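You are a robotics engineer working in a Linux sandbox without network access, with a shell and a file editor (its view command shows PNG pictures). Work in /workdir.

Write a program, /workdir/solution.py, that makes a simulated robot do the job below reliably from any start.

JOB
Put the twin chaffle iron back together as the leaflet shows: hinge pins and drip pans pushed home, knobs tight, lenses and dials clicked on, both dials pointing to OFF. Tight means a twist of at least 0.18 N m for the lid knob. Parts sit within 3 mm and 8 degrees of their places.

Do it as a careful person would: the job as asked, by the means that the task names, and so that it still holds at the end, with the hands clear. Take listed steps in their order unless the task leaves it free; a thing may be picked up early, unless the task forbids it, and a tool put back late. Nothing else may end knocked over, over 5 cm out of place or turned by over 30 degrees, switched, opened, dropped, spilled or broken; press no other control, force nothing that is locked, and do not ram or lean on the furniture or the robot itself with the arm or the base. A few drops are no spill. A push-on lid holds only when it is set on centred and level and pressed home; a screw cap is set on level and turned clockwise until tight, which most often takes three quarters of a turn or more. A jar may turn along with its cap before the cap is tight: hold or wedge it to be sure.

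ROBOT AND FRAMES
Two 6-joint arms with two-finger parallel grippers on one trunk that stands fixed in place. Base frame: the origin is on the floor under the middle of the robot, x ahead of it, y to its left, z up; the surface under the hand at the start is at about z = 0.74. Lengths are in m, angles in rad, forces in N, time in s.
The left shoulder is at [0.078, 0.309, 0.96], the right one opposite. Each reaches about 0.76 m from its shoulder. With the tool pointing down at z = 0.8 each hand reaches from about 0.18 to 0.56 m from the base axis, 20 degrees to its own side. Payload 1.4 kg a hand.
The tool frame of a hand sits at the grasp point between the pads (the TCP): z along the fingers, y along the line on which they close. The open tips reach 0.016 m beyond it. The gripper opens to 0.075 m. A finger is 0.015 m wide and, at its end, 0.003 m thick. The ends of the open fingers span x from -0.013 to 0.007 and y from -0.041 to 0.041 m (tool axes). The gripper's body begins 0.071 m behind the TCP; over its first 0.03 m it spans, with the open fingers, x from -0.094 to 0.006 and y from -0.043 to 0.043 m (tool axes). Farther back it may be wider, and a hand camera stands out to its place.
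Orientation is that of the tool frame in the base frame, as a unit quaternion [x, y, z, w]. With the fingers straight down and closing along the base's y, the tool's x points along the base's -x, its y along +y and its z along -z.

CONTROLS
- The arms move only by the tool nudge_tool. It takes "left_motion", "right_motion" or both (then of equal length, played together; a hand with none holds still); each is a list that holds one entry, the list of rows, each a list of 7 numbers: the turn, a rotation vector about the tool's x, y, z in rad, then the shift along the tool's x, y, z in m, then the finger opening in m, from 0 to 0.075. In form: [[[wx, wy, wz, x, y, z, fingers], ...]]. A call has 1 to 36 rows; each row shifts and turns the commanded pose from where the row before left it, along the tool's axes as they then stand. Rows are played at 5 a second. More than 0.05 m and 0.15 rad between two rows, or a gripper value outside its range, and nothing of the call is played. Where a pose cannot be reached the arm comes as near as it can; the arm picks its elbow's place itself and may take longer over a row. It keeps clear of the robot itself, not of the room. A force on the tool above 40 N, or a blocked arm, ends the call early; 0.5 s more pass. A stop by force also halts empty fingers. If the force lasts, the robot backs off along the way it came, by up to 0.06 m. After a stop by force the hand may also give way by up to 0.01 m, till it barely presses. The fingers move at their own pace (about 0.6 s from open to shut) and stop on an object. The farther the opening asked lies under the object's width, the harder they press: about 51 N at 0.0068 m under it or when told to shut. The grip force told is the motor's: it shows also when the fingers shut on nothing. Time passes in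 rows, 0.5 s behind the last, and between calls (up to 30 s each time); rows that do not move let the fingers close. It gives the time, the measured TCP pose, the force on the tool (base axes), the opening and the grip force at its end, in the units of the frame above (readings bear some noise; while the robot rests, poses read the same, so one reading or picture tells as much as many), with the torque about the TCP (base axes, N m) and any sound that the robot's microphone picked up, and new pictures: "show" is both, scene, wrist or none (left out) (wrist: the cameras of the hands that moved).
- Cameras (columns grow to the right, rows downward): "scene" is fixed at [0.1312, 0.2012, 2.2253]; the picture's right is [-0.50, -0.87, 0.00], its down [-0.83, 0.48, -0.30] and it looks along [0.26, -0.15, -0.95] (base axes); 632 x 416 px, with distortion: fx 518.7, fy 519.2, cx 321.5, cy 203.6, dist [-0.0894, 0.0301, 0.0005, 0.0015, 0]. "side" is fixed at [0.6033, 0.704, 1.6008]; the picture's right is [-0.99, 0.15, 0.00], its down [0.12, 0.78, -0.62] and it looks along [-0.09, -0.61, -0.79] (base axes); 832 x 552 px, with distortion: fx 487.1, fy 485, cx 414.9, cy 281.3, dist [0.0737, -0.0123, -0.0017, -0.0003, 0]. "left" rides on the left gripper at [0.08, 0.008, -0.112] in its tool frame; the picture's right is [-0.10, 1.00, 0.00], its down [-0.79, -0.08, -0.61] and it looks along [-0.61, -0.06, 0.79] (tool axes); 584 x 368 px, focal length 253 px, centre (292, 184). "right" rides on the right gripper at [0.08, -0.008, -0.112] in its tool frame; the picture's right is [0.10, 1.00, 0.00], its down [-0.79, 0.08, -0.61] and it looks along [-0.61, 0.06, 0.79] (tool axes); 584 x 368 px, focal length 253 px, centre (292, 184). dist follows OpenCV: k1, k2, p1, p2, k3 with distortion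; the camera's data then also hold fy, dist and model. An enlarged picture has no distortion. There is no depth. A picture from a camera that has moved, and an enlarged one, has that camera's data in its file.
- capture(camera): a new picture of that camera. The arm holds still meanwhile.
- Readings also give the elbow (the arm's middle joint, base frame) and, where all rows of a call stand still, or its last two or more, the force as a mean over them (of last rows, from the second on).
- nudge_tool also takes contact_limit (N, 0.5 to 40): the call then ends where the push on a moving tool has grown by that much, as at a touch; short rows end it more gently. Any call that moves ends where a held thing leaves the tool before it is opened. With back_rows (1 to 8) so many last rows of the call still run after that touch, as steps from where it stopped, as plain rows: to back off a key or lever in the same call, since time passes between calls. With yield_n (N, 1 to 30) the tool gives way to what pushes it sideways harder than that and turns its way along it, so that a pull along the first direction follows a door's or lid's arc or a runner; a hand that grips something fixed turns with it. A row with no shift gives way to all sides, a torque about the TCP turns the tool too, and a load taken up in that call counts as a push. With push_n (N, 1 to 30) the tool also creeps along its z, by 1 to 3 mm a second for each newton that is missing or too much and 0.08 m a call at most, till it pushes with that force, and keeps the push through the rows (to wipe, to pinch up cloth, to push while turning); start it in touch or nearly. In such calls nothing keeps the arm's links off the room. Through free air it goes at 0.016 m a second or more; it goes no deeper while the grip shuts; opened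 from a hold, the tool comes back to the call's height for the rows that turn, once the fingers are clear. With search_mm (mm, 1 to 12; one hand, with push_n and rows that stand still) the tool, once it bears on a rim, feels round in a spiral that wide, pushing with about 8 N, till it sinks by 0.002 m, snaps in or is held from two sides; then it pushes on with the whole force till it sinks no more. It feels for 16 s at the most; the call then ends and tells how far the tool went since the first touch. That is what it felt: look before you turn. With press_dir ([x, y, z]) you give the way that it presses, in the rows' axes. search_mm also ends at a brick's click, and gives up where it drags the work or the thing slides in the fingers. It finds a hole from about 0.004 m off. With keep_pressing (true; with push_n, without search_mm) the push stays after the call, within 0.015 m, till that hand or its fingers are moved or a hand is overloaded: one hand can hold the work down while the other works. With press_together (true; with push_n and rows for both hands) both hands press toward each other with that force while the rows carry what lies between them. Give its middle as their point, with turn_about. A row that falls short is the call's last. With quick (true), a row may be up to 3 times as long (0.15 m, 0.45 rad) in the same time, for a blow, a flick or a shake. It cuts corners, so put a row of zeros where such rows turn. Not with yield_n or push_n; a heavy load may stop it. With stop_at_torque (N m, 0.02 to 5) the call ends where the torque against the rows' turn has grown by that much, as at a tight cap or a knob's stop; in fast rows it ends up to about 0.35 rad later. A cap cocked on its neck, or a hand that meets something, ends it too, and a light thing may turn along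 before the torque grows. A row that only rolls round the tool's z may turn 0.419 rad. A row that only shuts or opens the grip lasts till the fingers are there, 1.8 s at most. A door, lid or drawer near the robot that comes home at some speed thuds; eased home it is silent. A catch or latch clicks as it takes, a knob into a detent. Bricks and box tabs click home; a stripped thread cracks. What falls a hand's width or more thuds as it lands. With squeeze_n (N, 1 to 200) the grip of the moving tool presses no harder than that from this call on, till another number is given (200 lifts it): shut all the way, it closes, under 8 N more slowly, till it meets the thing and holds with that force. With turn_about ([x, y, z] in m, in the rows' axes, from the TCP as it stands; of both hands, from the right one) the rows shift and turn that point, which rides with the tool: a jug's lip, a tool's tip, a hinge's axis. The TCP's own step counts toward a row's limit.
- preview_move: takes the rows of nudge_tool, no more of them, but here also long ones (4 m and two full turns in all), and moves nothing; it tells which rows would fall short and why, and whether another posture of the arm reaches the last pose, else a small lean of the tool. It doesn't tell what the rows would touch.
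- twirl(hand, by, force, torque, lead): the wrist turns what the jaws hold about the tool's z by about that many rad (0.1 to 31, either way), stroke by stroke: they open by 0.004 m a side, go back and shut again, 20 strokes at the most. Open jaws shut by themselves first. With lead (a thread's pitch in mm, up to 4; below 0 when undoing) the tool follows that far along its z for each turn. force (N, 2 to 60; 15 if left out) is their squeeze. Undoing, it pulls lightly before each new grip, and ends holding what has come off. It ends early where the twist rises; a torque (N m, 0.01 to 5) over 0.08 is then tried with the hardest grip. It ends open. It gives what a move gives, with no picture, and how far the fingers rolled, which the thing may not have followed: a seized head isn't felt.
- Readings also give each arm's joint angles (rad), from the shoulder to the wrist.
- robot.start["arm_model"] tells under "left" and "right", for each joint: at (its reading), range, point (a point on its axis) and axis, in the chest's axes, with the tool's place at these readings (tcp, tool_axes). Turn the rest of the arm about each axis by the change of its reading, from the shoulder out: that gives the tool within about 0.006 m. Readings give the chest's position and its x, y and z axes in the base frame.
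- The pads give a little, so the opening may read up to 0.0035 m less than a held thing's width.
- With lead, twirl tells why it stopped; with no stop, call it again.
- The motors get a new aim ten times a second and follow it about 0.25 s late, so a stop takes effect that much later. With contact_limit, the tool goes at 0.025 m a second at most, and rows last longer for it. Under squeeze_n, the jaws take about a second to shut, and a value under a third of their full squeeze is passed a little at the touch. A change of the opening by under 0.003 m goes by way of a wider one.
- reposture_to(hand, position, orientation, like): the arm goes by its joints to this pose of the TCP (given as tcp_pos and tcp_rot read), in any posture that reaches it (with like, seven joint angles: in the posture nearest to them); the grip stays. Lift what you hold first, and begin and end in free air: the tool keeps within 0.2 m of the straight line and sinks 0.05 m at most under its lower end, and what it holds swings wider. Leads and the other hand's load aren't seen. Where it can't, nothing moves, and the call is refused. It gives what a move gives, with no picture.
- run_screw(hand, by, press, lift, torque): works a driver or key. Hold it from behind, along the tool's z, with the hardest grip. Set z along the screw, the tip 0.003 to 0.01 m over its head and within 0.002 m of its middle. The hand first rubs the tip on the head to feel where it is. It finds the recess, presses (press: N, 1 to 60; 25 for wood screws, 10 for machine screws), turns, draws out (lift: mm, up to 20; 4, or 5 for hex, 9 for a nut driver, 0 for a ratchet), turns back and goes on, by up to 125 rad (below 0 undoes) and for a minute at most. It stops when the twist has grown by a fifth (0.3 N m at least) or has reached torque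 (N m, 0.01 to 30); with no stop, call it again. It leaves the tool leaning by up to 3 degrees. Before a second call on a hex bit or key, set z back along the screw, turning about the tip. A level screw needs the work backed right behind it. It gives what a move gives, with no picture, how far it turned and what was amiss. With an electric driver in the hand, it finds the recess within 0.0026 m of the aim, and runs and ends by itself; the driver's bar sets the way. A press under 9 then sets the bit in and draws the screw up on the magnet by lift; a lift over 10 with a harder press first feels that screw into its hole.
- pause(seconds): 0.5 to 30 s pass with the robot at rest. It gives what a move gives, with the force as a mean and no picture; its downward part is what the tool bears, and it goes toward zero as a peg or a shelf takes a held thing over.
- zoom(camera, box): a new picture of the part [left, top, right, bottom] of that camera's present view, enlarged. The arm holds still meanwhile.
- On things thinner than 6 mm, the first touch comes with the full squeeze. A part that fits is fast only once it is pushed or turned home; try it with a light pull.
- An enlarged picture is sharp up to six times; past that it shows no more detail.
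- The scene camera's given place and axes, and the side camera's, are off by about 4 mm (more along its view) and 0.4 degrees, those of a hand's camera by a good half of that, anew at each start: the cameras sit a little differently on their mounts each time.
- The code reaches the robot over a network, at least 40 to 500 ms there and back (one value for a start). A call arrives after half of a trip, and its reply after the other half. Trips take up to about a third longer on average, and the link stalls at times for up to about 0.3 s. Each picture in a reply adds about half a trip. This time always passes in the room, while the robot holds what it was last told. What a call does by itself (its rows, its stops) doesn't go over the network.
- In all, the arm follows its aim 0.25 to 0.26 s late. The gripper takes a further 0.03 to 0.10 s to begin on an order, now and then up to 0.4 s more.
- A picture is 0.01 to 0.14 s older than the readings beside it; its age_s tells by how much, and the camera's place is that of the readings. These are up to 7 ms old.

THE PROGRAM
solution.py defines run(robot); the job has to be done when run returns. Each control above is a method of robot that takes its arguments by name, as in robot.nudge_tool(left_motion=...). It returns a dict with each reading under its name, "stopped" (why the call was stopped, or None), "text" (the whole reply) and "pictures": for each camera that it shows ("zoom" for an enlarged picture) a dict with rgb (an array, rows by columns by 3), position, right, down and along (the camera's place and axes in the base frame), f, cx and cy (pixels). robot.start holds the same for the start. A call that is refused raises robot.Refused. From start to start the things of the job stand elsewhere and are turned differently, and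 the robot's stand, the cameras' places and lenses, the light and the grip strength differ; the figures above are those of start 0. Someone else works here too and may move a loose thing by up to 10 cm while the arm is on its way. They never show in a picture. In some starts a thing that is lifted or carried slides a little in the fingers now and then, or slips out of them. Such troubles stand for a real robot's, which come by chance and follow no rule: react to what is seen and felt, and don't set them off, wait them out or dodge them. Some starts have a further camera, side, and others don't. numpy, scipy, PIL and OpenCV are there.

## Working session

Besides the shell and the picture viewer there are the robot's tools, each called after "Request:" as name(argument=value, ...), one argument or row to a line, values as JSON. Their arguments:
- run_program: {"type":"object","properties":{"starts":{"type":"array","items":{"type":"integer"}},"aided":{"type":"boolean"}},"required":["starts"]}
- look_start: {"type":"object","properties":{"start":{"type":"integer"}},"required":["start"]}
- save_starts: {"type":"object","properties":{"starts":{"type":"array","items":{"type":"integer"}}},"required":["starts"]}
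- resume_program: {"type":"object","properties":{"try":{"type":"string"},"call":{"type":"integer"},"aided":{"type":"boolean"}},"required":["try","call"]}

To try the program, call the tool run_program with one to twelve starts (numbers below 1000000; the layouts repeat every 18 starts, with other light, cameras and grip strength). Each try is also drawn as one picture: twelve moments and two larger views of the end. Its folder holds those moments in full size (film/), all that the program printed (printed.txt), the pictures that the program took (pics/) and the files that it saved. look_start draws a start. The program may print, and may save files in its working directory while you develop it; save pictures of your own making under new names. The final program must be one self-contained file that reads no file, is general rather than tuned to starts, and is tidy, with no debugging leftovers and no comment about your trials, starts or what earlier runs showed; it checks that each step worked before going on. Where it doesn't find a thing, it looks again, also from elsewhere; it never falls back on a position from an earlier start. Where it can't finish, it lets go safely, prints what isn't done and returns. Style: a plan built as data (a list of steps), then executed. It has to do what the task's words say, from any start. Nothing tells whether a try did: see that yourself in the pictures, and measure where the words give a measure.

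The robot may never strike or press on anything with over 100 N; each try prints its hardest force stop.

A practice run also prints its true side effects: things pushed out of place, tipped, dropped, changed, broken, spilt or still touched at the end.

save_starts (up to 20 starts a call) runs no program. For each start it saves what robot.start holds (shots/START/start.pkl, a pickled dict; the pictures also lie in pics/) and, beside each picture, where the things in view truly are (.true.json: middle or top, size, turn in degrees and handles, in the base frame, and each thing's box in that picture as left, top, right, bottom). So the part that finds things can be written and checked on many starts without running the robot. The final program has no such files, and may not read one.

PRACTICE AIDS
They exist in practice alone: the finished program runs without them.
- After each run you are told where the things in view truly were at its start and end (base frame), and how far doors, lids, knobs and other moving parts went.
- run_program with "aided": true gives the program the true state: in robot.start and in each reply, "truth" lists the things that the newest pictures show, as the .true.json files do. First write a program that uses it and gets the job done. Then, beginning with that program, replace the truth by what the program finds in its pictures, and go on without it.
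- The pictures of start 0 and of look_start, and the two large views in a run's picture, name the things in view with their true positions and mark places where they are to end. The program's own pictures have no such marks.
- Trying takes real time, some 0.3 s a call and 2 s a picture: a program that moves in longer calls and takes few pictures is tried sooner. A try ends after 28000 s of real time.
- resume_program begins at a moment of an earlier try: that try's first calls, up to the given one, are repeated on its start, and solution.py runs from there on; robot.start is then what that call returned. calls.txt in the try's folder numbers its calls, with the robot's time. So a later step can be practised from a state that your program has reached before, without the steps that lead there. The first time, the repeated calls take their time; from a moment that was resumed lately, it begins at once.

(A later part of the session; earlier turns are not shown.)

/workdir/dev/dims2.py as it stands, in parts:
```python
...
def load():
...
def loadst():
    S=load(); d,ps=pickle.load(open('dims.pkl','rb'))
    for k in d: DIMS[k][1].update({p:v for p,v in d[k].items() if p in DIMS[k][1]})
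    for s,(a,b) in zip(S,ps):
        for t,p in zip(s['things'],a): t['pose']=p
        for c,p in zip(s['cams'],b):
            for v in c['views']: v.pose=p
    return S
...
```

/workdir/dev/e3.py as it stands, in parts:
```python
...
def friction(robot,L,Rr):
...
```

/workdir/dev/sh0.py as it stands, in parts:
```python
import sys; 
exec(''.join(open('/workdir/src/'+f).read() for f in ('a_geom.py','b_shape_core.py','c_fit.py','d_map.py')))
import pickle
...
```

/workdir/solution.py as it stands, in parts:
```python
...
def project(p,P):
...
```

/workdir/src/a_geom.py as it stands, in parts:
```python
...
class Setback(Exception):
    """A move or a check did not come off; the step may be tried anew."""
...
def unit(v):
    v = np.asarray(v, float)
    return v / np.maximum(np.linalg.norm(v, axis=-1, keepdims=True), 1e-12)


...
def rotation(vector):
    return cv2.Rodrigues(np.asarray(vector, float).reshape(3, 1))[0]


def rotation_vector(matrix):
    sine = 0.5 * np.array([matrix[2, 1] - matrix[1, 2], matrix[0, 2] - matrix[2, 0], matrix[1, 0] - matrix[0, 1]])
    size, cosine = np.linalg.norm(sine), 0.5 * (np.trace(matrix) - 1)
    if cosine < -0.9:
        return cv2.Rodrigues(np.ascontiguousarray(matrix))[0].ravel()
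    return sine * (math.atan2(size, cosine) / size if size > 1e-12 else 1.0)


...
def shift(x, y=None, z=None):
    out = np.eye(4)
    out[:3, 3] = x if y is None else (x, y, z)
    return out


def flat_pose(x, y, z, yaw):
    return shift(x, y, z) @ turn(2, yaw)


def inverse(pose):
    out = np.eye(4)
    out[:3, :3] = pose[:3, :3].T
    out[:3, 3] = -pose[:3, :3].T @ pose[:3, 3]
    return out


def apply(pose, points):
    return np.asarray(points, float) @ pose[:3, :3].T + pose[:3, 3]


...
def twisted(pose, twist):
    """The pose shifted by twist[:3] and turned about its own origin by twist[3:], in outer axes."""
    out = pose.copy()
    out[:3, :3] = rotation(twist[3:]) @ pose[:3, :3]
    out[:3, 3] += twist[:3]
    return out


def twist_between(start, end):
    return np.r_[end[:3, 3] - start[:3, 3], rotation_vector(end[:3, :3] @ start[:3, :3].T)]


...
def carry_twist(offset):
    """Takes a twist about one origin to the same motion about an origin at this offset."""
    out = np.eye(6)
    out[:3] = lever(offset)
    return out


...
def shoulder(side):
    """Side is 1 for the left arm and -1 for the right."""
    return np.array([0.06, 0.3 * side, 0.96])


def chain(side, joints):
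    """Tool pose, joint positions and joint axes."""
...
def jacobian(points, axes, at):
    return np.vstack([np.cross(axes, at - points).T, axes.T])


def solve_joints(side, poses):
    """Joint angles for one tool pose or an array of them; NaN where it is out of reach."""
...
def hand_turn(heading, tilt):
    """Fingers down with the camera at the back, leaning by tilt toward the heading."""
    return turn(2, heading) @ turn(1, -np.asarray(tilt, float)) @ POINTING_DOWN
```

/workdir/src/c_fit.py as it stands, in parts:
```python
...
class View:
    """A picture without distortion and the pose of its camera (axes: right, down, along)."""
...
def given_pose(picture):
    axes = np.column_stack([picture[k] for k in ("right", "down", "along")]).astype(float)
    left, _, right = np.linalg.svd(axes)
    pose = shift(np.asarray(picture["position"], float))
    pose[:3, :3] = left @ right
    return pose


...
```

View /tmp/a.png

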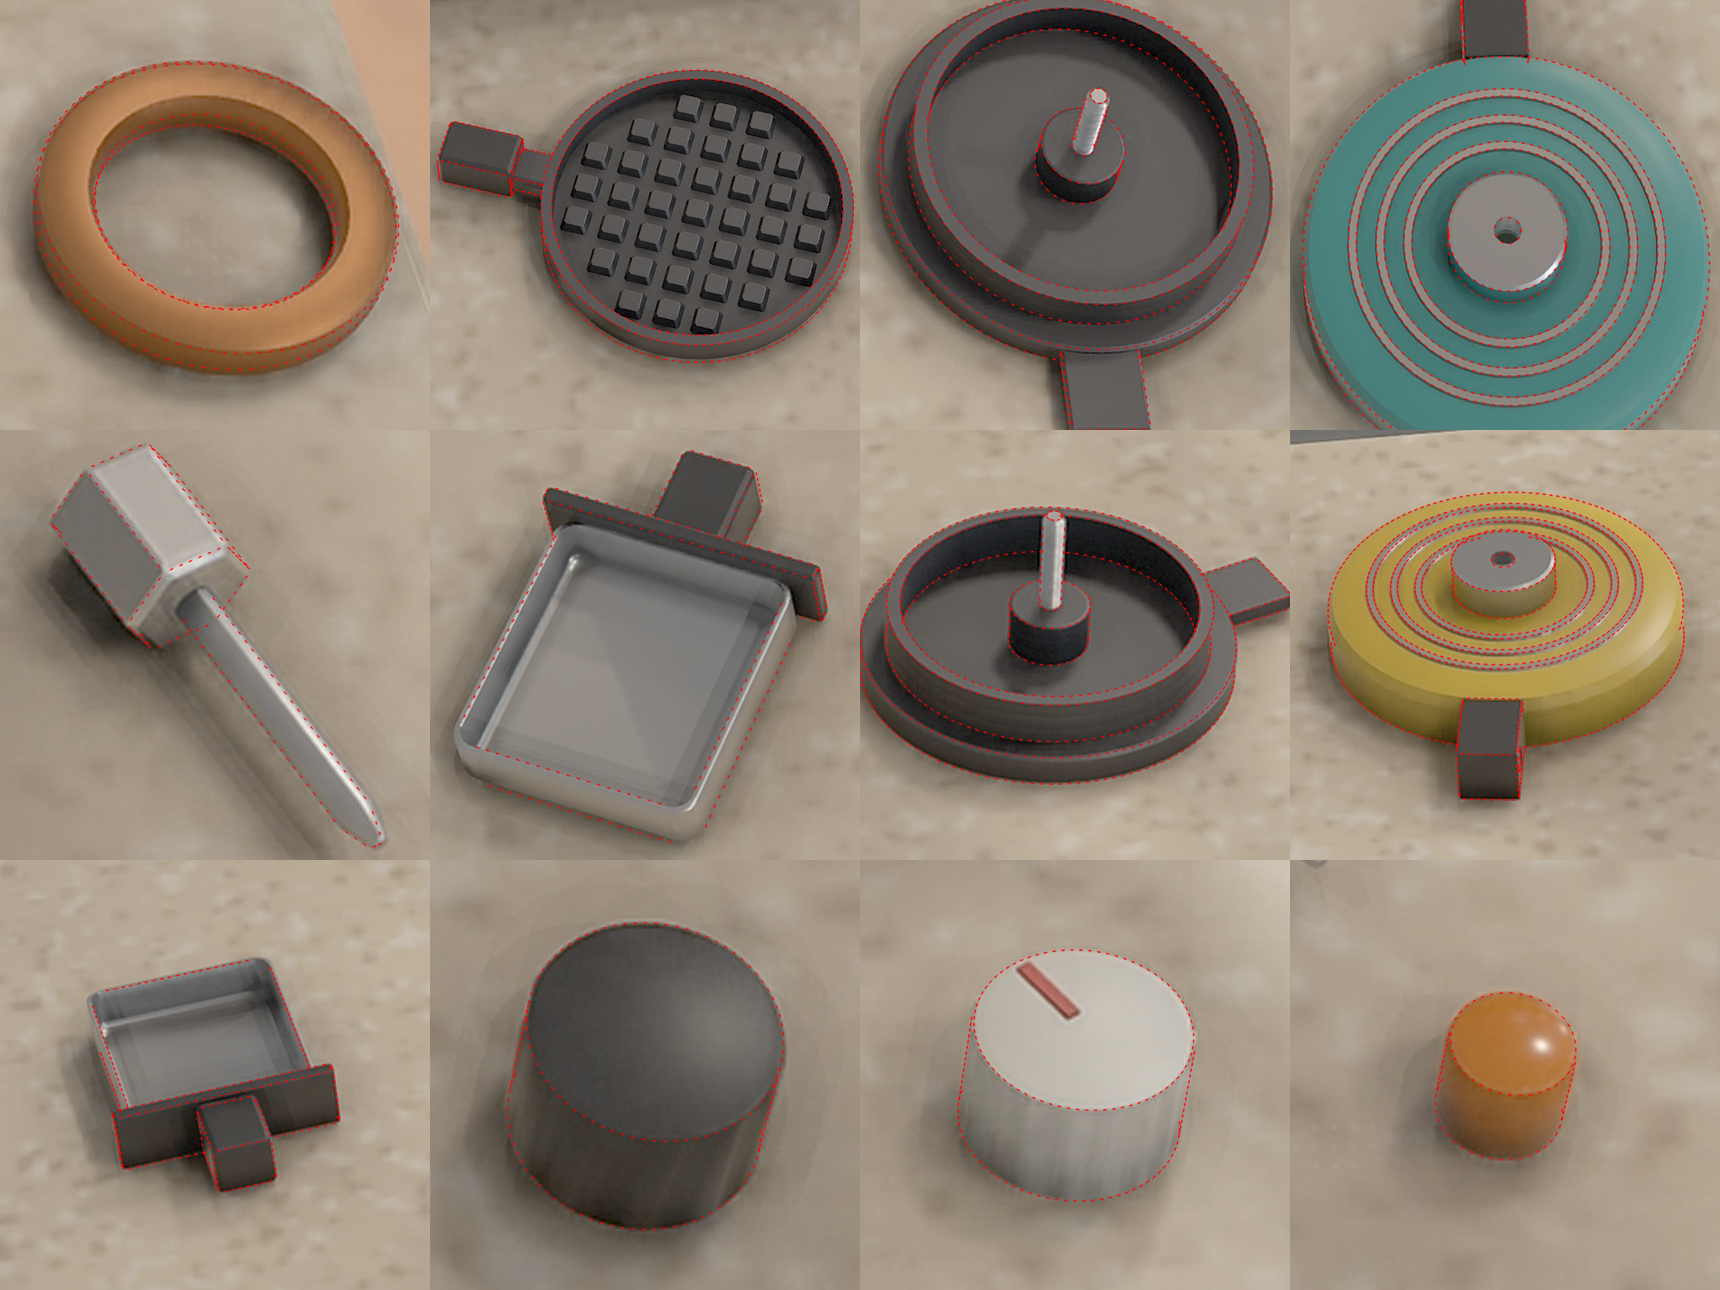

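```bash
cd /workdir; cat > src/e_arm.py <<'E'


# ---------------------------------------------------------------- one arm

STIFFNESS = np.array([80.0, 80.0, 80.0, 10.0, 10.0, 10.0])
WIDE = 0.075


def quaternion_turn(quaternion):
    x, y, z, w = quaternion
    return rotation(unit([x, y, z]) * 2 * math.atan2(math.sqrt(x * x + y * y + z * z), w))


def turn_quaternion(matrix):
    vector = rotation_vector(matrix)
    angle = np.linalg.norm(vector)
    return [*(unit(vector) * math.sin(angle / 2)), math.cos(angle / 2)]


def weight_torques(side, joints):
    """Rough torques (N m) that the arm's own weight puts on its joints."""
    pose, points, axes = chain(side, joints)
    masses = np.array([0.0, 1.3, 1.0, 0.45, 0.4, 0.65])
    middles = np.vstack([(points[:4] + points[1:5]) / 2, points[4] + np.outer((0.02, 0.08), pose[:3, 2])])
    beyond = np.cumsum(masses[::-1])[::-1]
    moment = np.cumsum((middles * masses[:, None])[::-1], 0)[::-1] - points * beyond[:, None]
    return 9.81 * (moment[:, 0] * axes[:, 1] - moment[:, 1] * axes[:, 0])


class Calibration:
    """Where the tool truly is for given joint readings: a Kalman filter over the arm's hidden errors.

    The state holds, for each joint, an offset, a sag under weight, a scale error, play and a passing
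    error, and then the errors of the arm's foot and of the tool's seat.
    """
    MIDDLE = np.array([0.0, 0.4, 1.6, 0.7, 1.57, 0.0])
    PASSING, FOOT, SEAT = slice(24, 30), slice(30, 36), slice(36, 42)
    DRIFT = np.array([1.0, 1.0, 1.0, 1.8, 1.8, 1.8]) * 1e-3

    def __init__(self, side):
        self.side, self.state = side, np.zeros(42)
        self.cover = np.diag(np.r_[[0.03] * 6, 0, 2e-3, 3e-3, 0.01, 0.01, 0.01, [0.008] * 6, 2e-3, [1e-3] * 5,
                                   self.DRIFT, [5e-3] * 3, [6e-3] * 3, [1e-3] * 3, [5e-3] * 3] ** 2)

    def terms(self, joints, way):
        return np.hstack([np.diag(t) for t in (np.ones(6), weight_torques(self.side, joints),
                                                joints - self.MIDDLE, way, np.ones(6))])

    def ends(self):
        foot = shift(shoulder(self.side))
        return twisted(foot, self.state[self.FOOT]) @ inverse(foot), twisted(np.eye(4), self.state[self.SEAT])

    def tool(self, joints, way):
        """The true tool pose and how it changes with the state."""
        terms, (foot, seat) = self.terms(joints, way), self.ends()
        pose, points, axes = chain(self.side, joints + terms @ self.state[:30])
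        slope = np.hstack([jacobian(points, axes, pose[:3, 3]) @ terms, carry_twist(pose[:3, 3] - shoulder(self.side)),
                           np.kron(np.eye(2), pose[:3, :3])])
        return foot @ pose @ seat, slope

    def rough_joints(self, poses):
        """Joint readings for an array of true tool poses, good enough to judge reach."""
        foot, seat = self.ends()
        offset = self.terms(self.MIDDLE, np.zeros(6)) @ self.state[:30]
        return solve_joints(self.side, inverse(foot) @ poses @ inverse(seat)) - offset

    def joints(self, pose, way):
        foot, seat = self.ends()
        true = solve_joints(self.side, inverse(foot) @ pose @ inverse(seat))
        if np.isnan(true).any():
            raise Setback("a pose is out of reach")
        joints = true
        for _ in range(2):
            joints = true - self.terms(joints, way) @ self.state[:30]
        return joints

    def moved(self, distance):
        """The passing errors are forgotten as the joints move on."""
        keep = np.ones(42)
        keep[self.PASSING] = 0.9 * math.exp(-distance / 0.4)
        self.state *= keep
        self.cover *= np.outer(keep, keep)
        self.cover[self.PASSING, self.PASSING] += np.diag(self.DRIFT ** 2 * (1 - keep[self.PASSING] ** 2))

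    def update(self, joints, way, seen, info):
        """Takes in a tool pose that was seen with this information matrix."""
        before = self.state.copy()
        for _ in range(3):
            pose, slope = self.tool(joints, way)
            gain = self.cover @ slope.T @ np.linalg.solve(info @ slope @ self.cover @ slope.T + np.eye(6), info)
            self.state = before + gain @ (twist_between(pose, seen) + slope @ (self.state - before))
        self.cover -= gain @ slope @ self.cover
        self.cover = 0.5 * (self.cover + self.cover.T) + np.diag(np.r_[[2e-4] * 6, np.zeros(36)] ** 2)


class Arm:
    """Moves one arm in true poses, allowing for its hidden errors, soft joints and friction."""

    def __init__(self, robot, name):
        self.robot, self.name, self.side = robot, name, 1 if name == "left" else -1
        self.calibration = Calibration(self.side)
        self.friction, self.sag = np.array([5.0, 14.0, 6.0, 6.0, 6.0, 6.0]) * 1e-3, np.zeros(6)
        self.way, self.opening, self.joints = np.zeros(6), WIDE, None
        self.read(robot.start)
        self.aim, self.in_step = self.joints.copy(), False
        self.mount = inverse(chain(self.side, self.joints)[0]) @ given_pose(robot.start["pictures"][name])

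    def read(self, reply):
        pose = shift(np.array(reply[self.name + "_tcp_pos"], float))
        pose[:3, :3] = quaternion_turn(reply[self.name + "_tcp_rot"])
        joints = np.array(reply[self.name + "_joint angles"], float)[[0, 1, 3, 4, 5, 6]]
        rough, points, axes = chain(self.side, joints)
        slope, trust = jacobian(points, axes, rough[:3, 3]), np.array([100, 100, 100, 2, 2, 2.0])
        joints += np.linalg.solve(slope.T * trust @ slope + np.eye(6), slope.T * trust @ twist_between(rough, pose))
        if self.joints is not None:
            self.calibration.moved(np.linalg.norm(joints - self.joints))
        self.joints, self.reply, self.width = joints, reply, float(reply[self.name + "_width"])

    @property
    def pose(self):
        return self.calibration.tool(self.joints, self.way)[0]

    def fall_in_step(self, joints):
        """Goes to these joint angles by an absolute move, after which the commanded pose is known."""
        pose = chain(self.side, joints)[0]
        self.read(self.robot.reposture_to(hand=self.name, position=pose[:3, 3].tolist(),
                                          orientation=[float(v) for v in turn_quaternion(pose[:3, :3])],
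                                          like=np.insert(joints, 2, 0.0).tolist()))
        self.aim, self.in_step = joints.copy(), True

    def play(self, aims, opening=None, **options):
        """Plays commanded joint angles, a row each; a stop of any kind is a setback."""
        self.opening = self.opening if opening is None else float(np.clip(opening, 0, WIDE))
        rows, last, before = [], self.aim, chain(self.side, self.aim)[0]
        for aim in aims:
            step = np.abs(aim - last)
            size = twist_between(before, chain(self.side, aim)[0])
            count = math.ceil(max(np.linalg.norm(size[:3]) / 0.044, np.linalg.norm(size[3:]) / 0.135, step.max() / 0.25, 1))
            for share in np.arange(1, count + 1) / count:
                pose = chain(self.side, last + share * (aim - last))[0]
                change = inverse(before) @ pose
                rows.append([*rotation_vector(change[:3, :3]).tolist(), *change[:3, 3].tolist(), self.opening])
                before = pose
            last = aim
        sounds = ""
        for first in range(0, len(rows), 36):
            more = options if first + 36 >= len(rows) else {}
            self.read(self.robot.nudge_tool(**{self.name + "_motion": [rows[first:first + 36]]}, **more))
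            sounds += self.reply["text"]
            if self.reply["stopped"]:
                self.aim, self.in_step = self.joints.copy(), False
                raise Setback(f"the {self.name} arm was stopped: {self.reply['stopped']}")
        self.aim = last
        return sounds

    def yielding(self, joints, wrench, at):
        """How far the commanded joints must lead to put this force and torque on a point (in tool axes)."""
        pose, points, axes = chain(self.side, joints)
        return jacobian(points, axes, apply(pose, at)).T @ wrench / STIFFNESS

    def follow(self, path, wrenches=None, at=(0, 0, 0), **options):
        """Follows true joint readings, leading each joint by its friction in the way that it goes."""
        aims, reached, lead = [], self.joints.copy(), np.zeros(6)
        for i, joints in enumerate(path):
            going = np.abs(joints - reached) > 8e-4
            lead = np.where(going, np.sign(joints - reached), lead)
            self.way = np.clip(self.way + going * (joints - reached) / 2e-3, -1, 1)
            reached = np.where(going, joints, reached)
            push = 0 if wrenches is None else self.yielding(joints, wrenches[i], at)
            aims.append(reached + self.sag + lead * self.friction + push)
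        self.lead = lead
        return self.play(aims, **options)

    def route(self, poses):
        """Joint readings for true tool poses that are to be passed in this order."""
        path, way, last = [], self.way, self.joints
        for pose in poses:
            way = np.clip(way + (self.calibration.joints(pose, way) - last) / 2e-3, -1, 1)
            last = self.calibration.joints(pose, way)
            path.append(last)
        return path
E
cd dev; sed -i "s/'d_map.py')/'d_map.py','e_arm.py')/" sh0.py; cat > v.py <<'E'
from dims2 import *
S=loadst()
for run,s in zip(('004_start0','004_start4'),S):
    D=pickle.load(open(f'../runs/{run}/D.pkl','rb'))
    class R: start=dict(D['poses'][0][3],pictures={'left':D['poses'][0][3]['pictures']['left'],'right':D['poses'][24][3]['pictures']['right']})
    for side in ('left','right'):
        R.start=[r for n,_,_,r in D['poses'] if n==side][0]
        A=Arm(R,side); E=[];Z=[]
        for (n,p,Rr,r),c in zip(D['poses'],s['cams'][2:]):
            if n!=side: continue
            q=A.joints; A.read(r); A.way=np.sign(A.joints-q)
            seen=c['views'][0].pose@inverse(A.mount); C=carry_twist(seen[:3,3]-c['views'][0].pose[:3,3])
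            po,sl=A.calibration.tool(A.joints,A.way); e=twist_between(po,seen); E.append(e); cov=C@c['cover']@C.T/4
            Z.append(e@np.linalg.solve(sl@A.calibration.cover@sl.T+cov,e))
            A.calibration.update(A.joints,A.way,seen,np.linalg.inv(cov))
        E=np.array(E); print(run,side,'pos',np.linalg.norm(E[:,:3],axis=1).round(4)*1e3); print('   chi',np.round(Z))
        print('   ',(A.calibration.state.reshape(7,6)*1e3).round(1).tolist()); print(A.mount[:3].ravel())
E
python v.py
```

```text
004_start0 left pos [6.2 4.5 2.8 0.9 2.4 2.3 0.9 0.7 0.3 0.9 0.8 0.7 0.6 0.7 0.2 0.2 0.2 1.  0.3 1.3 0.5 0.4 0.6 0.4]
   chi [5. 4. 5. 2. 8. 4. 3. 1. 1. 1. 2. 1. 1. 1. 1. 1. 1. 2. 0. 3. 3. 1. 4. 1.]
    [[-19.5, 9.6, 7.3, -13.4, -62.1, -24.7], [0.0, 0.6, 0.6, 4.7, 4.9, 0.0], [0.2, -2.5, -1.9, -0.0, -5.4, -0.3], [-2.3, -0.8, -0.4, -0.3, -0.7, -0.5], [-0.3, 0.2, 0.0, -0.4, -0.3, 0.2], [-0.6, 1.7, 0.7, 6.7, -20.5, 0.8], [2.2, -0.3, -0.5, 0.4, -4.0, 1.0]]
[-0.096 -0.787 -0.609  0.079  0.995 -0.076 -0.059  0.009  0.001 -0.612  0.791 -0.112]
004_start0 right pos [11.2  4.2  2.3  0.5  1.   1.9  4.   1.4  2.5  1.2  0.4  1.   0.7  0.8  0.8  0.9  0.8  0.8  0.8  0.5  1.4  0.4  0.9  1.1]
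   chi [ 3.  4.  6.  2.  3.  9.  6.  6. 12.  2.  3.  3.  1.  3.  3.  4.  4.  4.  2.  3.  4.  1.  2.  5.]
    [[-17.5, 3.0, 3.6, 24.1, -56.8, -13.8], [0.0, 1.1, -1.2, 4.3, 4.3, -0.0], [1.2, -2.5, -0.3, -2.6, -5.6, -0.8], [-2.3, -0.8, -0.3, 0.0, -0.8, -0.3], [1.0, 0.1, -0.4, -1.5, 0.6, -0.1], [5.0, -2.5, -4.1, -2.4, -16.0, -0.7], [-2.1, -0.4, 4.3, -0.9, 3.5, 0.1]]
[ 0.098 -0.787 -0.61   0.079  0.995  0.078  0.061 -0.007 -0.    -0.613  0.79  -0.112]
004_start4 left pos [7.8 4.  3.  1.2 3.8 2.1 1.1 0.7 1.4 1.6 0.4 1.  0.4 0.8 0.4 0.3 0.7 0.5 0.3 0.3 1.  0.7 0.5 3.3]
   chi [ 8.  2.  4.  2.  9.  5.  3.  2.  2.  3.  1.  3.  1.  5.  1.  1.  3.  1.  1.  1.  3.  7.  1. 15.]
    [[1.8, 5.8, 6.6, 38.9, -7.2, -53.7], [0.0, 0.9, -0.6, 10.1, 6.2, 0.0], [-1.1, -2.4, -0.7, 0.0, -7.3, 0.0], [-2.6, -0.6, 0.2, -0.3, -1.0, -0.6], [-2.4, -0.3, -0.1, -0.5, 1.6, -0.6], [10.0, 0.1, -2.4, 0.2, -19.6, -0.1], [0.1, 0.8, -1.3, -5.1, 4.3, 0.6]]
[-0.097 -0.786 -0.611  0.079  0.995 -0.076 -0.06   0.007  0.001 -0.614  0.79  -0.112]
004_start4 right pos [9.2 3.7 2.4 0.6 0.9 1.7 4.6 1.4 0.9 0.6 0.8 0.7 0.8 0.9 0.5 0.7 0.1 0.6 1.4 1.3 0.9 0.3 1.2 0.9]
   chi [5. 4. 4. 1. 3. 2. 7. 4. 4. 3. 2. 1. 3. 4. 1. 3. 0. 2. 5. 3. 3. 2. 5. 3.]
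    [[2.3, -3.4, -7.1, -26.1, 20.8, 33.1], [0.0, 0.4, 1.1, 3.4, 4.4, 0.0], [-0.6, 2.3, -0.2, -2.1, -5.3, -0.3], [-2.0, -0.4, -0.2, -0.4, -0.5, -0.4], [1.1, -0.2, -0.3, -0.7, 0.0, -0.3], [-7.5, 1.6, -0.8, 1.1, -5.7, 0.1], [-1.6, 2.1, -2.8, -1.1, -2.8, -1.4]]
[ 0.098 -0.788 -0.607  0.08   0.995  0.077  0.06  -0.008 -0.    -0.61   0.792 -0.111]
```

```bash
cd /workdir/dev; cat > v.py <<'E'
from sh0 import *
for run in ('004_start0','004_start4'):
    D=pickle.load(open(f'../runs/{run}/D.pkl','rb'))
    for side,sg in (('left',1),('right',-1)):
        A=[];B=[];C=[]
        for n,p,Rr,r in D['poses']:
            if n!=side: continue
            pose=shift(np.array(r[n+'_tcp_pos'])); pose[:3,:3]=quaternion_turn(r[n+'_tcp_rot'])
            q=np.array(r[n+'_joint angles'])[[0,1,3,4,5,6]]; f=chain(sg,q)[0]; cam=given_pose(r['pictures'][n])
            v=lambda m:np.r_[m[:3,3],rotation_vector(m[:3,:3])]*1e3
            A.append(v(inverse(pose)@cam)); B.append(v(inverse(f)@cam)); C.append(v(inverse(f)@pose))
        for nm,X in (('tcp->cam',A),('fk->cam',B),('fk->tcp',C)): print(run,side,nm,np.mean(X,0).round(2),np.std(X,0).round(2))
print(r['text'])
E
python v.py
```

```text
004_start0 left tcp->cam [  79.4     8.12 -112.13 -496.54 -547.15 1600.92] [0.66 0.51 0.19 0.93 0.98 0.71]
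004_start0 left fk->cam [  79.44    8.02 -112.02 -496.39 -546.94 1600.48] [0.65 0.47 0.31 1.05 1.04 0.77]
004_start0 left fk->tcp [ 0.06 -0.07  0.13  0.11  0.19 -0.46] [0.37 0.26 0.24 1.06 1.12 0.94]
004_start0 right tcp->cam [  79.77   -7.41 -111.67 -533.86 -483.5  1414.57] [0.41 0.56 0.21 0.7  0.92 0.84]
004_start0 right fk->cam [  79.74   -7.38 -111.62 -533.86 -482.82 1414.66] [0.41 0.66 0.37 0.94 1.07 0.89]
004_start0 right fk->tcp [ 0.02  0.08  0.09 -0.39  0.47 -0.13] [0.3  0.28 0.3  1.16 1.08 1.25]
004_start4 left tcp->cam [  79.46    7.54 -112.27 -496.73 -548.35 1601.35] [0.54 0.51 0.22 1.85 1.59 0.9 ]
004_start4 left fk->cam [  79.51    7.49 -112.23 -496.76 -548.29 1601.3 ] [0.46 0.58 0.25 1.94 1.65 0.93]
004_start4 left fk->tcp [ 0.05 -0.04  0.04 -0.04  0.01 -0.06] [0.16 0.34 0.25 1.2  0.68 0.84]
004_start4 right tcp->cam [  79.51   -7.94 -111.3  -532.62 -484.15 1414.95] [0.33 0.4  0.18 2.04 1.31 0.94]
004_start4 right fk->cam [  79.54   -7.97 -111.32 -532.61 -483.65 1415.27] [0.43 0.39 0.2  1.56 1.5  0.92]
004_start4 right fk->tcp [ 0.07 -0.01  0.01 -0.35  0.37  0.14] [0.3  0.2  0.23 1.15 0.77 0.85]
time: 201.1
left_tcp_pos: [0.1192, 0.5141, 0.9996]
left_tcp_rot: [-0.601, 0.8, -0.001, 0.0]
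left_wrist_force: [0.4, 0.5, 0.4]
left_mean force: [0.38, 0.57, -0.08]
left_moment: [0.0, -0.03, 0.03]
left_width: 0.0749
left_gripper_force: 0.1
left_joint angles: [-1.3, -0.019, 0.0, 1.766, 1.396, 1.569, -0.01]
left_elbow: [0.0642, 0.3161, 1.2253]
right_tcp_pos: [0.3802, -0.0742, 0.9301]
right_tcp_rot: [-0.472, 0.881, 0.006, -0.008]
right_wrist_force: [-3.0, -2.2, -1.5]
right_mean force: [-3.05, -2.36, -1.21]
right_moment: [0.05, -0.02, -0.01]
right_width: 0.0753
right_gripper_force: 0.1
right_joint angles: [0.646, 0.672, 0.0, 1.126, 1.358, 1.557, -0.339]
right_elbow: [0.207, -0.1902, 1.1681]
right joints allow a turn about the tool's z of: [2.443, -1.745]
chest position: [0.0002, 0.0001, 0.96]
chest axes: [[1.0, 0.0, 0.0], [0.0, 1.0, 0.0], [0.0, 0.0, 1.0]]
```

```bash
cd /workdir; python - <<'E'
s=open('src/e_arm.py').read()
s=s.replace('''        self.side, self.state = side, np.zeros(42)
''','''        self.side, self.state = side, np.zeros(42)
        self.state[6:24] = np.array([0, 0.7, 0, 5, 5, 0, 0, -1, 0, 0, -5, 0, -2.3, -0.5, -0.2, -0.3, -0.7, -0.4]) * 1e-3
''').replace("0, 2e-3, 3e-3, 0.01, 0.01, 0.01, [0.008] * 6, 2e-3, [1e-3] * 5,","0, 1e-3, 2e-3, 5e-3, 4e-3, 2e-3, [4e-3] * 6, [6e-4] * 6,").replace("[5e-3] * 3, [6e-3] * 3, [1e-3] * 3, [5e-3] * 3]","[6e-3] * 3, 6e-3, 0.015, 6e-3, [2e-3] * 3, [5e-3] * 3]")
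open('src/e_arm.py','w').write(s)
E
cd dev; cat > v.py <<'E'
from dims2 import *
S=loadst()
for mode in (0,1):
 for run,s in zip(('004_start0','004_start4'),S):
    D=pickle.load(open(f'../runs/{run}/D.pkl','rb'))
    class R: pass
    for side in ('left','right'):
        R.start=[r for n,_,_,r in D['poses'] if n==side][0]
        A=Arm(R,side); E=[];Z=[];M=[];Q=[]
        for (n,p,Rr,r),c in zip(D['poses'],s['cams'][2:]):
            if n!=side: continue
            q=A.joints; A.read(r); A.way=np.sign(A.joints-q)
            M.append(twist_between(np.eye(4),inverse(chain(A.side,A.joints)[0])@given_pose(r['pictures'][n])@inverse(A.mount))); Q.append(np.r_[A.joints,A.way])
            if mode: A.joints=solve_joints(A.side,given_pose(r['pictures'][n])@inverse(A.mount))
            seen=c['views'][0].pose@inverse(A.mount); C=carry_twist(seen[:3,3]-c['views'][0].pose[:3,3])
            po,sl=A.calibration.tool(A.joints,A.way); e=twist_between(po,seen); E.append(e); cov=C@c['cover']@C.T/4
            Z.append(e@np.linalg.solve(sl@A.calibration.cover@sl.T+cov,e))
            A.calibration.update(A.joints,A.way,seen,np.linalg.inv(cov))
        E=np.array(E); print(mode,run,side,'pos',(np.linalg.norm(E[:8,:3],axis=1)*1e3).round(1),np.sqrt((E[8:]**2).mean(0))*1e3,np.mean(Z[4:]).round(1))
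        if mode==0 and side=='left': print(np.corrcoef(np.c_[M,Q].T)[:6,6:].round(1))
E
python v.py
```

```text
0 004_start0 left pos [5.9 4.  2.6 0.6 1.3 1.1 0.6 0.5] [0.259 0.334 0.427 1.078 1.11  0.804] 1.3
[[ 0.5  0.2 -0.2  0.3  0.3 -0.9  0.3  0.3 -0.3 -0.3  0.1 -0.4]
 [ 0.3 -0.1  0.  -0.   0.1 -0.4 -0.   0.1 -0.1 -0.3  0.  -0.2]
 [-0.6  0.3 -0.3 -0.1  0.2  0.  -0.1 -0.1  0.1 -0.4 -0.2  0.2]
 [-0.  -0.  -0.   0.4 -0.1 -0.5  0.4 -0.2  0.2 -0.2 -0.1 -0.5]
 [ 0.  -0.  -0.1  0.3  0.3 -0.3 -0.1 -0.1  0.1 -0.2  0.4 -0. ]
 [-0.2  0.2 -0.3  0.6 -0.1 -0.1 -0.1  0.2 -0.2  0.3  0.3 -0.2]]
0 004_start0 right pos [9.5 4.3 1.6 0.5 0.8 2.2 2.6 0.7] [0.404 0.605 0.425 1.881 1.565 1.125] 2.7
0 004_start4 left pos [6.  3.7 1.5 1.1 2.7 1.5 0.3 0.7] [0.612 0.752 0.326 1.514 1.46  1.514] 2.6
[[-0.5 -0.1  0.1 -0.2 -0.3  0.9 -0.2 -0.3  0.3  0.4 -0.   0.4]
 [ 0.3  0.2 -0.2  0.3  0.2 -0.4  0.1  0.2 -0.2 -0.   0.1 -0. ]
 [ 0.5  0.   0.1 -0.2 -0.4  0.2  0.2  0.  -0.   0.3 -0.1  0.3]
 [-0.6 -0.2  0.2 -0.3 -0.3  0.8 -0.3 -0.3  0.3  0.3 -0.1  0.3]
 [-0.2  0.1 -0.  -0.1 -0.   0.6 -0.1 -0.   0.   0.3 -0.   0.4]
 [ 0.1 -0.2  0.2  0.4 -0.  -0.3  0.  -0.3  0.3  0.2 -0.1 -0.4]]
0 004_start4 right pos [10.2  2.5  1.5  0.5  0.3  1.4  2.1  0.7] [0.581 0.475 0.174 1.07  1.366 1.507] 2.4
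1 004_start0 left pos [5.9 3.4 2.4 0.6 1.7 1.2 0.6 0.5] [0.281 0.466 0.388 1.338 0.913 0.768] 1.6
1 004_start0 right pos [9.5 5.  1.8 0.3 0.8 2.7 2.3 1.2] [0.366 0.613 0.394 2.023 1.434 1.148] 2.7
1 004_start4 left pos [6.  4.5 1.3 1.1 2.8 1.5 0.4 0.6] [0.567 0.824 0.341 1.217 1.566 1.228] 2.6
1 004_start4 right pos [10.2  2.   1.   0.4  0.5  0.7  1.9  0.5] [0.54  0.431 0.31  0.974 1.357 1.351] 2.2
```

```bash
cd /workdir/dev; cat > m.sh <<'E'
#!/bin/bash
cd /workdir; cat src/[a-y]_*.py > solution.py; for f in "$@"; do cat dev/$f >> solution.py; done
E
chmod +x m.sh; cat > e5.py <<'E'
import pickle
np.set_printoptions(precision=1,suppress=True,linewidth=170)
def jmove(A,pose,**kw):
    q=A.calibration.joints(pose,A.way); n=int(np.abs(q-A.joints).max()/0.09)+2
    s=0.5-0.5*np.cos(np.arange(1,n+1)/n*np.pi)
    return A.follow([A.joints+(q-A.joints)*t for t in s]+[q],**kw)
def run(robot):
    D={'fing':[],'slot':[],'log':[]}
    arms=[Arm(robot,n) for n in ('left','right')]
    for A in arms:
        A.fall_in_step(solve_joints(A.side,shift(0.45,A.side*0.42,0.88)@hand_turn(0,0)))
        for w in (0.075,0.05,0.025,0.0):
            A.play([A.aim]*5,opening=w,show='wrist')
            z=robot.zoom(camera=A.name,box=[146,110,438,294])['pictures']['zoom']
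            D['fing'].append((A.name,A.width,A.reply['pictures'][A.name],z))
    t=robot.start['truth'][0]; B=flat_pose(*t['centre'][:2],0.74,t['yaw']*DEG)
    A=arms[0]; A.opening=WIDE
    for x,h,th in ((-0.074,0.075,42),(-0.03,0.09,42)):
        p=apply(B,[x,-0.12,h]); jmove(A,shift(p)@hand_turn(-0.5,th*DEG),show='wrist')
        pic=A.reply['pictures']['left']; v=View(pic); zs=[]
        for pt in ((-0.074,-0.106,0.02),(-0.028,-0.082,0.04)):
            u,w=np.clip(v.project(apply(B,pt))[0],(146,92),(438,276)).astype(int).tolist()
            zs.append(robot.zoom(camera='left',box=[u-146,w-92,u+146,w+92])['pictures']['zoom'])
        D['slot'].append((pic,zs))
    rng=np.random.default_rng(0)
    for pos,hd,th in (((0.55,0.05,0.9),-0.4,30),((0.35,0.2,0.88),0.3,0),((0.62,-0.05,0.9),-0.5,42)):
        P0=shift(*pos)@hand_turn(hd,th*DEG)
        for size in [0]+[10,10,10,3,3,3,1.5,1.5,1.5]*2:
            d=unit(rng.normal(size=3))*size*MM; P=shift(d)@(P0 if size==0 else A.pose); q0=A.joints.copy()
            q=A.calibration.joints(P,A.way)
            if size==0: jmove(A,P)
            else: A.follow([q0+(q-q0)*0.5,q,q])
            D['log'].append((size,q0,q,A.aim.copy(),A.joints.copy(),twist_between(P,A.pose)))
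    for size in (10,3,1.5):
        e=np.array([l[5][:3] for l in D['log'] if l[0]==size]); print(size,np.sqrt((e**2).mean(0))*1e3)
    pickle.dump(D,open('D.pkl','wb'))
E
./m.sh e5.py
```

```text
(no output)
```

Request:
run_program(
  starts=[0,11,12],
  aided=true,
)

```text
start 0: the program crashed; ended at 81 s after 62 calls; force stops 0; side effects: none; picture: runs/008_start0/film.png
truly, at the start (base frame, m): twin chaffle iron base middle [0.534, -0.02, 0.781], turned -90.0 degrees; heating ring middle [0.285, 0.144, 0.744], turned 142.0 degrees; lower waffle plate middle [0.539, 0.222, 0.748], turned 67.0 degrees; upper waffle plate middle [0.372, 0.323, 0.764], turned -7.0 degrees; teal iron lid middle [0.528, 0.407, 0.755], turned 173.0 degrees; hinge pin middle [0.375, 0.088, 0.748], turned 110.0 degrees; drip pan middle [0.688, 0.21, 0.75], turned -26.0 degrees; heating ring middle [0.312, -0.166, 0.744], turned 93.0 degrees; lower waffle plate middle [0.438, -0.28, 0.748], turned -4.0 degrees; upper waffle plate middle [0.348, -0.453, 0.764], turned 109.0 degrees; yellow iron lid middle [0.521, -0.482, 0.755], turned -10.0 degrees; hinge pin middle [0.683, 0.015, 0.748], turned 127.0 degrees; drip pan middle [0.658, -0.325, 0.75], turned -169.0 degrees; lid knob middle [0.37, 0.21, 0.75], turned 142.0 degrees; heat dial middle [0.321, -0.052, 0.749], turned -154.0 degrees; lamp lens middle [0.35, 0.15, 0.747], turned -93.0 degrees
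truly, at the end (base frame, m): twin chaffle iron base middle [0.534, -0.02, 0.781], turned -90.0 degrees; heating ring middle [0.285, 0.144, 0.744], turned 142.0 degrees; lower waffle plate middle [0.539, 0.222, 0.748], turned 67.0 degrees; upper waffle plate middle [0.372, 0.323, 0.764], turned -7.0 degrees; teal iron lid middle [0.528, 0.407, 0.755], turned 173.0 degrees; hinge pin middle [0.375, 0.088, 0.748], turned 110.0 degrees; drip pan middle [0.688, 0.21, 0.75], turned -26.0 degrees; heating ring middle [0.312, -0.166, 0.744], turned 93.0 degrees; lower waffle plate middle [0.438, -0.28, 0.748], turned -4.0 degrees; upper waffle plate middle [0.348, -0.453, 0.764], turned 109.0 degrees; yellow iron lid middle [0.521, -0.482, 0.755], turned -10.0 degrees; hinge pin middle [0.683, 0.015, 0.748], turned 127.0 degrees; drip pan middle [0.658, -0.325, 0.75], turned -169.0 degrees; lid knob middle [0.37, 0.21, 0.75], turned 142.0 degrees; heat dial middle [0.321, -0.052, 0.749], turned -154.0 degrees; lamp lens middle [0.35, 0.15, 0.747], turned -93.0 degrees
Traceback (most recent call last):
  File "solution.py", line 796, in run
    q=A.calibration.joints(P,A.way)
  File "solution.py", line 656, in joints
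    raise Setback("a pose is out of reach")
<run_path>.Setback: a pose is out of reach

start 11: the program crashed; ended at 83 s after 62 calls; force stops 0; side effects: none; picture: runs/008_start11/film.png
truly, at the start (base frame, m): twin chaffle iron base middle [0.534, -0.02, 0.781], turned -90.0 degrees; heating ring middle [0.542, 0.37, 0.744], turned 119.0 degrees; lower waffle plate middle [0.544, 0.201, 0.748], turned -93.0 degrees; upper waffle plate middle [0.389, 0.471, 0.764], turned -84.0 degrees; teal iron lid middle [0.694, 0.374, 0.755], turned -87.0 degrees; hinge pin middle [0.695, -0.095, 0.748], turned 131.0 degrees; drip pan middle [0.685, 0.227, 0.75], turned 9.0 degrees; heating ring middle [0.425, -0.372, 0.744], turned 163.0 degrees; lower waffle plate middle [0.472, -0.266, 0.748], turned -89.0 degrees; upper waffle plate middle [0.372, -0.477, 0.764], turned 89.0 degrees; yellow iron lid middle [0.647, -0.503, 0.755], turned -70.0 degrees; hinge pin middle [0.383, -0.138, 0.748], turned -65.0 degrees; drip pan middle [0.664, -0.249, 0.75], turned -178.0 degrees; lid knob middle [0.383, -0.006, 0.75], turned 18.0 degrees; heat dial middle [0.356, 0.333, 0.749], turned -177.0 degrees; lamp lens middle [0.317, -0.061, 0.747], turned -23.0 degrees
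truly, at the end (base frame, m): twin chaffle iron base middle [0.534, -0.02, 0.781], turned -90.0 degrees; heating ring middle [0.542, 0.37, 0.744], turned 119.0 degrees; lower waffle plate middle [0.544, 0.201, 0.748], turned -93.0 degrees; upper waffle plate middle [0.389, 0.471, 0.764], turned -84.0 degrees; teal iron lid middle [0.694, 0.374, 0.755], turned -87.0 degrees; hinge pin middle [0.695, -0.095, 0.748], turned 131.0 degrees; drip pan middle [0.685, 0.227, 0.75], turned 9.0 degrees; heating ring middle [0.425, -0.372, 0.744], turned 163.0 degrees; lower waffle plate middle [0.472, -0.266, 0.748], turned -89.0 degrees; upper waffle plate middle [0.372, -0.477, 0.764], turned 89.0 degrees; yellow iron lid middle [0.647, -0.503, 0.755], turned -70.0 degrees; hinge pin middle [0.383, -0.138, 0.748], turned -65.0 degrees; drip pan middle [0.664, -0.249, 0.75], turned -178.0 degrees; lid knob middle [0.383, -0.006, 0.75], turned 18.0 degrees; heat dial middle [0.356, 0.333, 0.749], turned -177.0 degrees; lamp lens middle [0.317, -0.061, 0.747], turned -23.0 degrees
Traceback (most recent call last):
  File "solution.py", line 796, in run
    q=A.calibration.joints(P,A.way)
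  File "solution.py", line 656, in joints
    raise Setback("a pose is out of reach")
<run_path>.Setback: a pose is out of reach

start 12: the program crashed; ended at 77 s after 62 calls; force stops 0; side effects: none; picture: runs/008_start12/film.png
truly, at the start (base frame, m): twin chaffle iron base middle [0.534, -0.02, 0.781], turned -90.0 degrees; heating ring middle [0.375, 0.119, 0.744], turned 171.0 degrees; lower waffle plate middle [0.526, 0.216, 0.748], turned 93.0 degrees; upper waffle plate middle [0.408, 0.416, 0.764], turned 29.0 degrees; teal iron lid middle [0.638, 0.396, 0.755], turned 151.0 degrees; hinge pin middle [0.342, 0.209, 0.748], turned 158.0 degrees; drip pan middle [0.79, 0.266, 0.75], turned 76.0 degrees; heating ring middle [0.318, -0.282, 0.744], turned 73.0 degrees; lower waffle plate middle [0.471, -0.274, 0.748], turned -3.0 degrees; upper waffle plate middle [0.382, -0.441, 0.764], turned -119.0 degrees; yellow iron lid middle [0.705, -0.462, 0.755], turned 16.0 degrees; hinge pin middle [0.69, -0.208, 0.748], turned -129.0 degrees; drip pan middle [0.657, -0.316, 0.75], turned -87.0 degrees; lid knob middle [0.302, -0.135, 0.75], turned -135.0 degrees; heat dial middle [0.372, 0.025, 0.749], turned -104.0 degrees; lamp lens middle [0.343, -0.06, 0.747], turned 80.0 degrees
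truly, at the end (base frame, m): twin chaffle iron base middle [0.534, -0.02, 0.781], turned -90.0 degrees; heating ring middle [0.375, 0.119, 0.744], turned 171.0 degrees; lower waffle plate middle [0.526, 0.216, 0.748], turned 93.0 degrees; upper waffle plate middle [0.408, 0.416, 0.764], turned 29.0 degrees; teal iron lid middle [0.638, 0.396, 0.755], turned 151.0 degrees; hinge pin middle [0.342, 0.209, 0.748], turned 158.0 degrees; drip pan middle [0.79, 0.266, 0.75], turned 76.0 degrees; heating ring middle [0.318, -0.282, 0.744], turned 73.0 degrees; lower waffle plate middle [0.471, -0.274, 0.748], turned -3.0 degrees; upper waffle plate middle [0.382, -0.441, 0.764], turned -119.0 degrees; yellow iron lid middle [0.705, -0.462, 0.755], turned 16.0 degrees; hinge pin middle [0.69, -0.208, 0.748], turned -129.0 degrees; drip pan middle [0.657, -0.316, 0.75], turned -87.0 degrees; lid knob middle [0.302, -0.135, 0.75], turned -135.0 degrees; heat dial middle [0.372, 0.025, 0.749], turned -104.0 degrees; lamp lens middle [0.343, -0.06, 0.747], turned 80.0 degrees
Traceback (most recent call last):
  File "solution.py", line 796, in run
    q=A.calibration.joints(P,A.way)
  File "solution.py", line 656, in joints
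    raise Setback("a pose is out of reach")
<run_path>.Setback: a pose is out of reach
```

```bash
cd /workdir/dev; sed -i 's/((0.62,-0.05,0.9),-0.5,42)/((0.60,-0.02,0.87),-0.5,44)/; s/P=shift(d)@(P0 if size==0 else A.pose)/P=shift(d*(1 if d@(P0-A.pose)[:3,3]>0 else -1))@(P0 if size==0 else A.pose)/' e5.py; ./m.sh e5.py
```

```text
(no output)
```

Request:
run_program(
  starts=[0,11],
  aided=true,
)

```text
start 0: the program ran to its end; ended at 109 s after 81 calls; force stops 0; side effects: none; picture: runs/009_start0/film.png
truly, at the start (base frame, m): twin chaffle iron base middle [0.534, -0.02, 0.781], turned -90.0 degrees; heating ring middle [0.285, 0.144, 0.744], turned 142.0 degrees; lower waffle plate middle [0.539, 0.222, 0.748], turned 67.0 degrees; upper waffle plate middle [0.372, 0.323, 0.764], turned -7.0 degrees; teal iron lid middle [0.528, 0.407, 0.755], turned 173.0 degrees; hinge pin middle [0.375, 0.088, 0.748], turned 110.0 degrees; drip pan middle [0.688, 0.21, 0.75], turned -26.0 degrees; heating ring middle [0.312, -0.166, 0.744], turned 93.0 degrees; lower waffle plate middle [0.438, -0.28, 0.748], turned -4.0 degrees; upper waffle plate middle [0.348, -0.453, 0.764], turned 109.0 degrees; yellow iron lid middle [0.521, -0.482, 0.755], turned -10.0 degrees; hinge pin middle [0.683, 0.015, 0.748], turned 127.0 degrees; drip pan middle [0.658, -0.325, 0.75], turned -169.0 degrees; lid knob middle [0.37, 0.21, 0.75], turned 142.0 degrees; heat dial middle [0.321, -0.052, 0.749], turned -154.0 degrees; lamp lens middle [0.35, 0.15, 0.747], turned -93.0 degrees
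truly, at the end (base frame, m): twin chaffle iron base middle [0.516, 0.004, 0.781], turned -90.0 degrees; heating ring middle [0.285, 0.144, 0.744], turned 142.0 degrees; lower waffle plate middle [0.539, 0.222, 0.748], turned 67.0 degrees; upper waffle plate middle [0.372, 0.323, 0.764], turned -7.0 degrees; teal iron lid middle [0.528, 0.407, 0.755], turned 173.0 degrees; hinge pin middle [0.375, 0.088, 0.748], turned 110.0 degrees; drip pan middle [0.688, 0.21, 0.75], turned -26.0 degrees; heating ring middle [0.312, -0.166, 0.744], turned 93.0 degrees; lower waffle plate middle [0.438, -0.28, 0.748], turned -4.0 degrees; upper waffle plate middle [0.348, -0.453, 0.764], turned 109.0 degrees; yellow iron lid middle [0.521, -0.482, 0.755], turned -10.0 degrees; hinge pin middle [0.683, 0.015, 0.748], turned 127.0 degrees; drip pan middle [0.658, -0.325, 0.75], turned -169.0 degrees; lid knob middle [0.37, 0.21, 0.75], turned 142.0 degrees; heat dial middle [0.321, -0.052, 0.749], turned -154.0 degrees; lamp lens middle [0.35, 0.15, 0.747], turned -93.0 degrees
10 [1.2 1.4 2.5]
3 [1.1 0.6 2.1]
1.5 [1.  0.8 1.5]

start 11: the program ran to its end; ended at 111 s after 81 calls; force stops 0; side effects: none; picture: runs/009_start11/film.png
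truly, at the start (base frame, m): twin chaffle iron base middle [0.534, -0.02, 0.781], turned -90.0 degrees; heating ring middle [0.542, 0.37, 0.744], turned 119.0 degrees; lower waffle plate middle [0.544, 0.201, 0.748], turned -93.0 degrees; upper waffle plate middle [0.389, 0.471, 0.764], turned -84.0 degrees; teal iron lid middle [0.694, 0.374, 0.755], turned -87.0 degrees; hinge pin middle [0.695, -0.095, 0.748], turned 131.0 degrees; drip pan middle [0.685, 0.227, 0.75], turned 9.0 degrees; heating ring middle [0.425, -0.372, 0.744], turned 163.0 degrees; lower waffle plate middle [0.472, -0.266, 0.748], turned -89.0 degrees; upper waffle plate middle [0.372, -0.477, 0.764], turned 89.0 degrees; yellow iron lid middle [0.647, -0.503, 0.755], turned -70.0 degrees; hinge pin middle [0.383, -0.138, 0.748], turned -65.0 degrees; drip pan middle [0.664, -0.249, 0.75], turned -178.0 degrees; lid knob middle [0.383, -0.006, 0.75], turned 18.0 degrees; heat dial middle [0.356, 0.333, 0.749], turned -177.0 degrees; lamp lens middle [0.317, -0.061, 0.747], turned -23.0 degrees
truly, at the end (base frame, m): twin chaffle iron base middle [0.534, -0.02, 0.781], turned -90.0 degrees; heating ring middle [0.542, 0.37, 0.744], turned 119.0 degrees; lower waffle plate middle [0.544, 0.201, 0.748], turned -93.0 degrees; upper waffle plate middle [0.389, 0.471, 0.764], turned -84.0 degrees; teal iron lid middle [0.694, 0.374, 0.755], turned -87.0 degrees; hinge pin middle [0.695, -0.095, 0.748], turned 131.0 degrees; drip pan middle [0.685, 0.227, 0.75], turned 9.0 degrees; heating ring middle [0.425, -0.372, 0.744], turned 163.0 degrees; lower waffle plate middle [0.472, -0.266, 0.748], turned -89.0 degrees; upper waffle plate middle [0.372, -0.477, 0.764], turned 89.0 degrees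; yellow iron lid middle [0.647, -0.503, 0.755], turned -70.0 degrees; hinge pin middle [0.383, -0.138, 0.748], turned -65.0 degrees; drip pan middle [0.664, -0.249, 0.75], turned -178.0 degrees; lid knob middle [0.383, -0.006, 0.75], turned 18.0 degrees; heat dial middle [0.356, 0.333, 0.749], turned -177.0 degrees; lamp lens middle [0.317, -0.061, 0.747], turned -23.0 degrees
10 [1.7 1.7 2.5]
3 [1.  0.9 2.5]
1.5 [1.  0.9 1.3]
```

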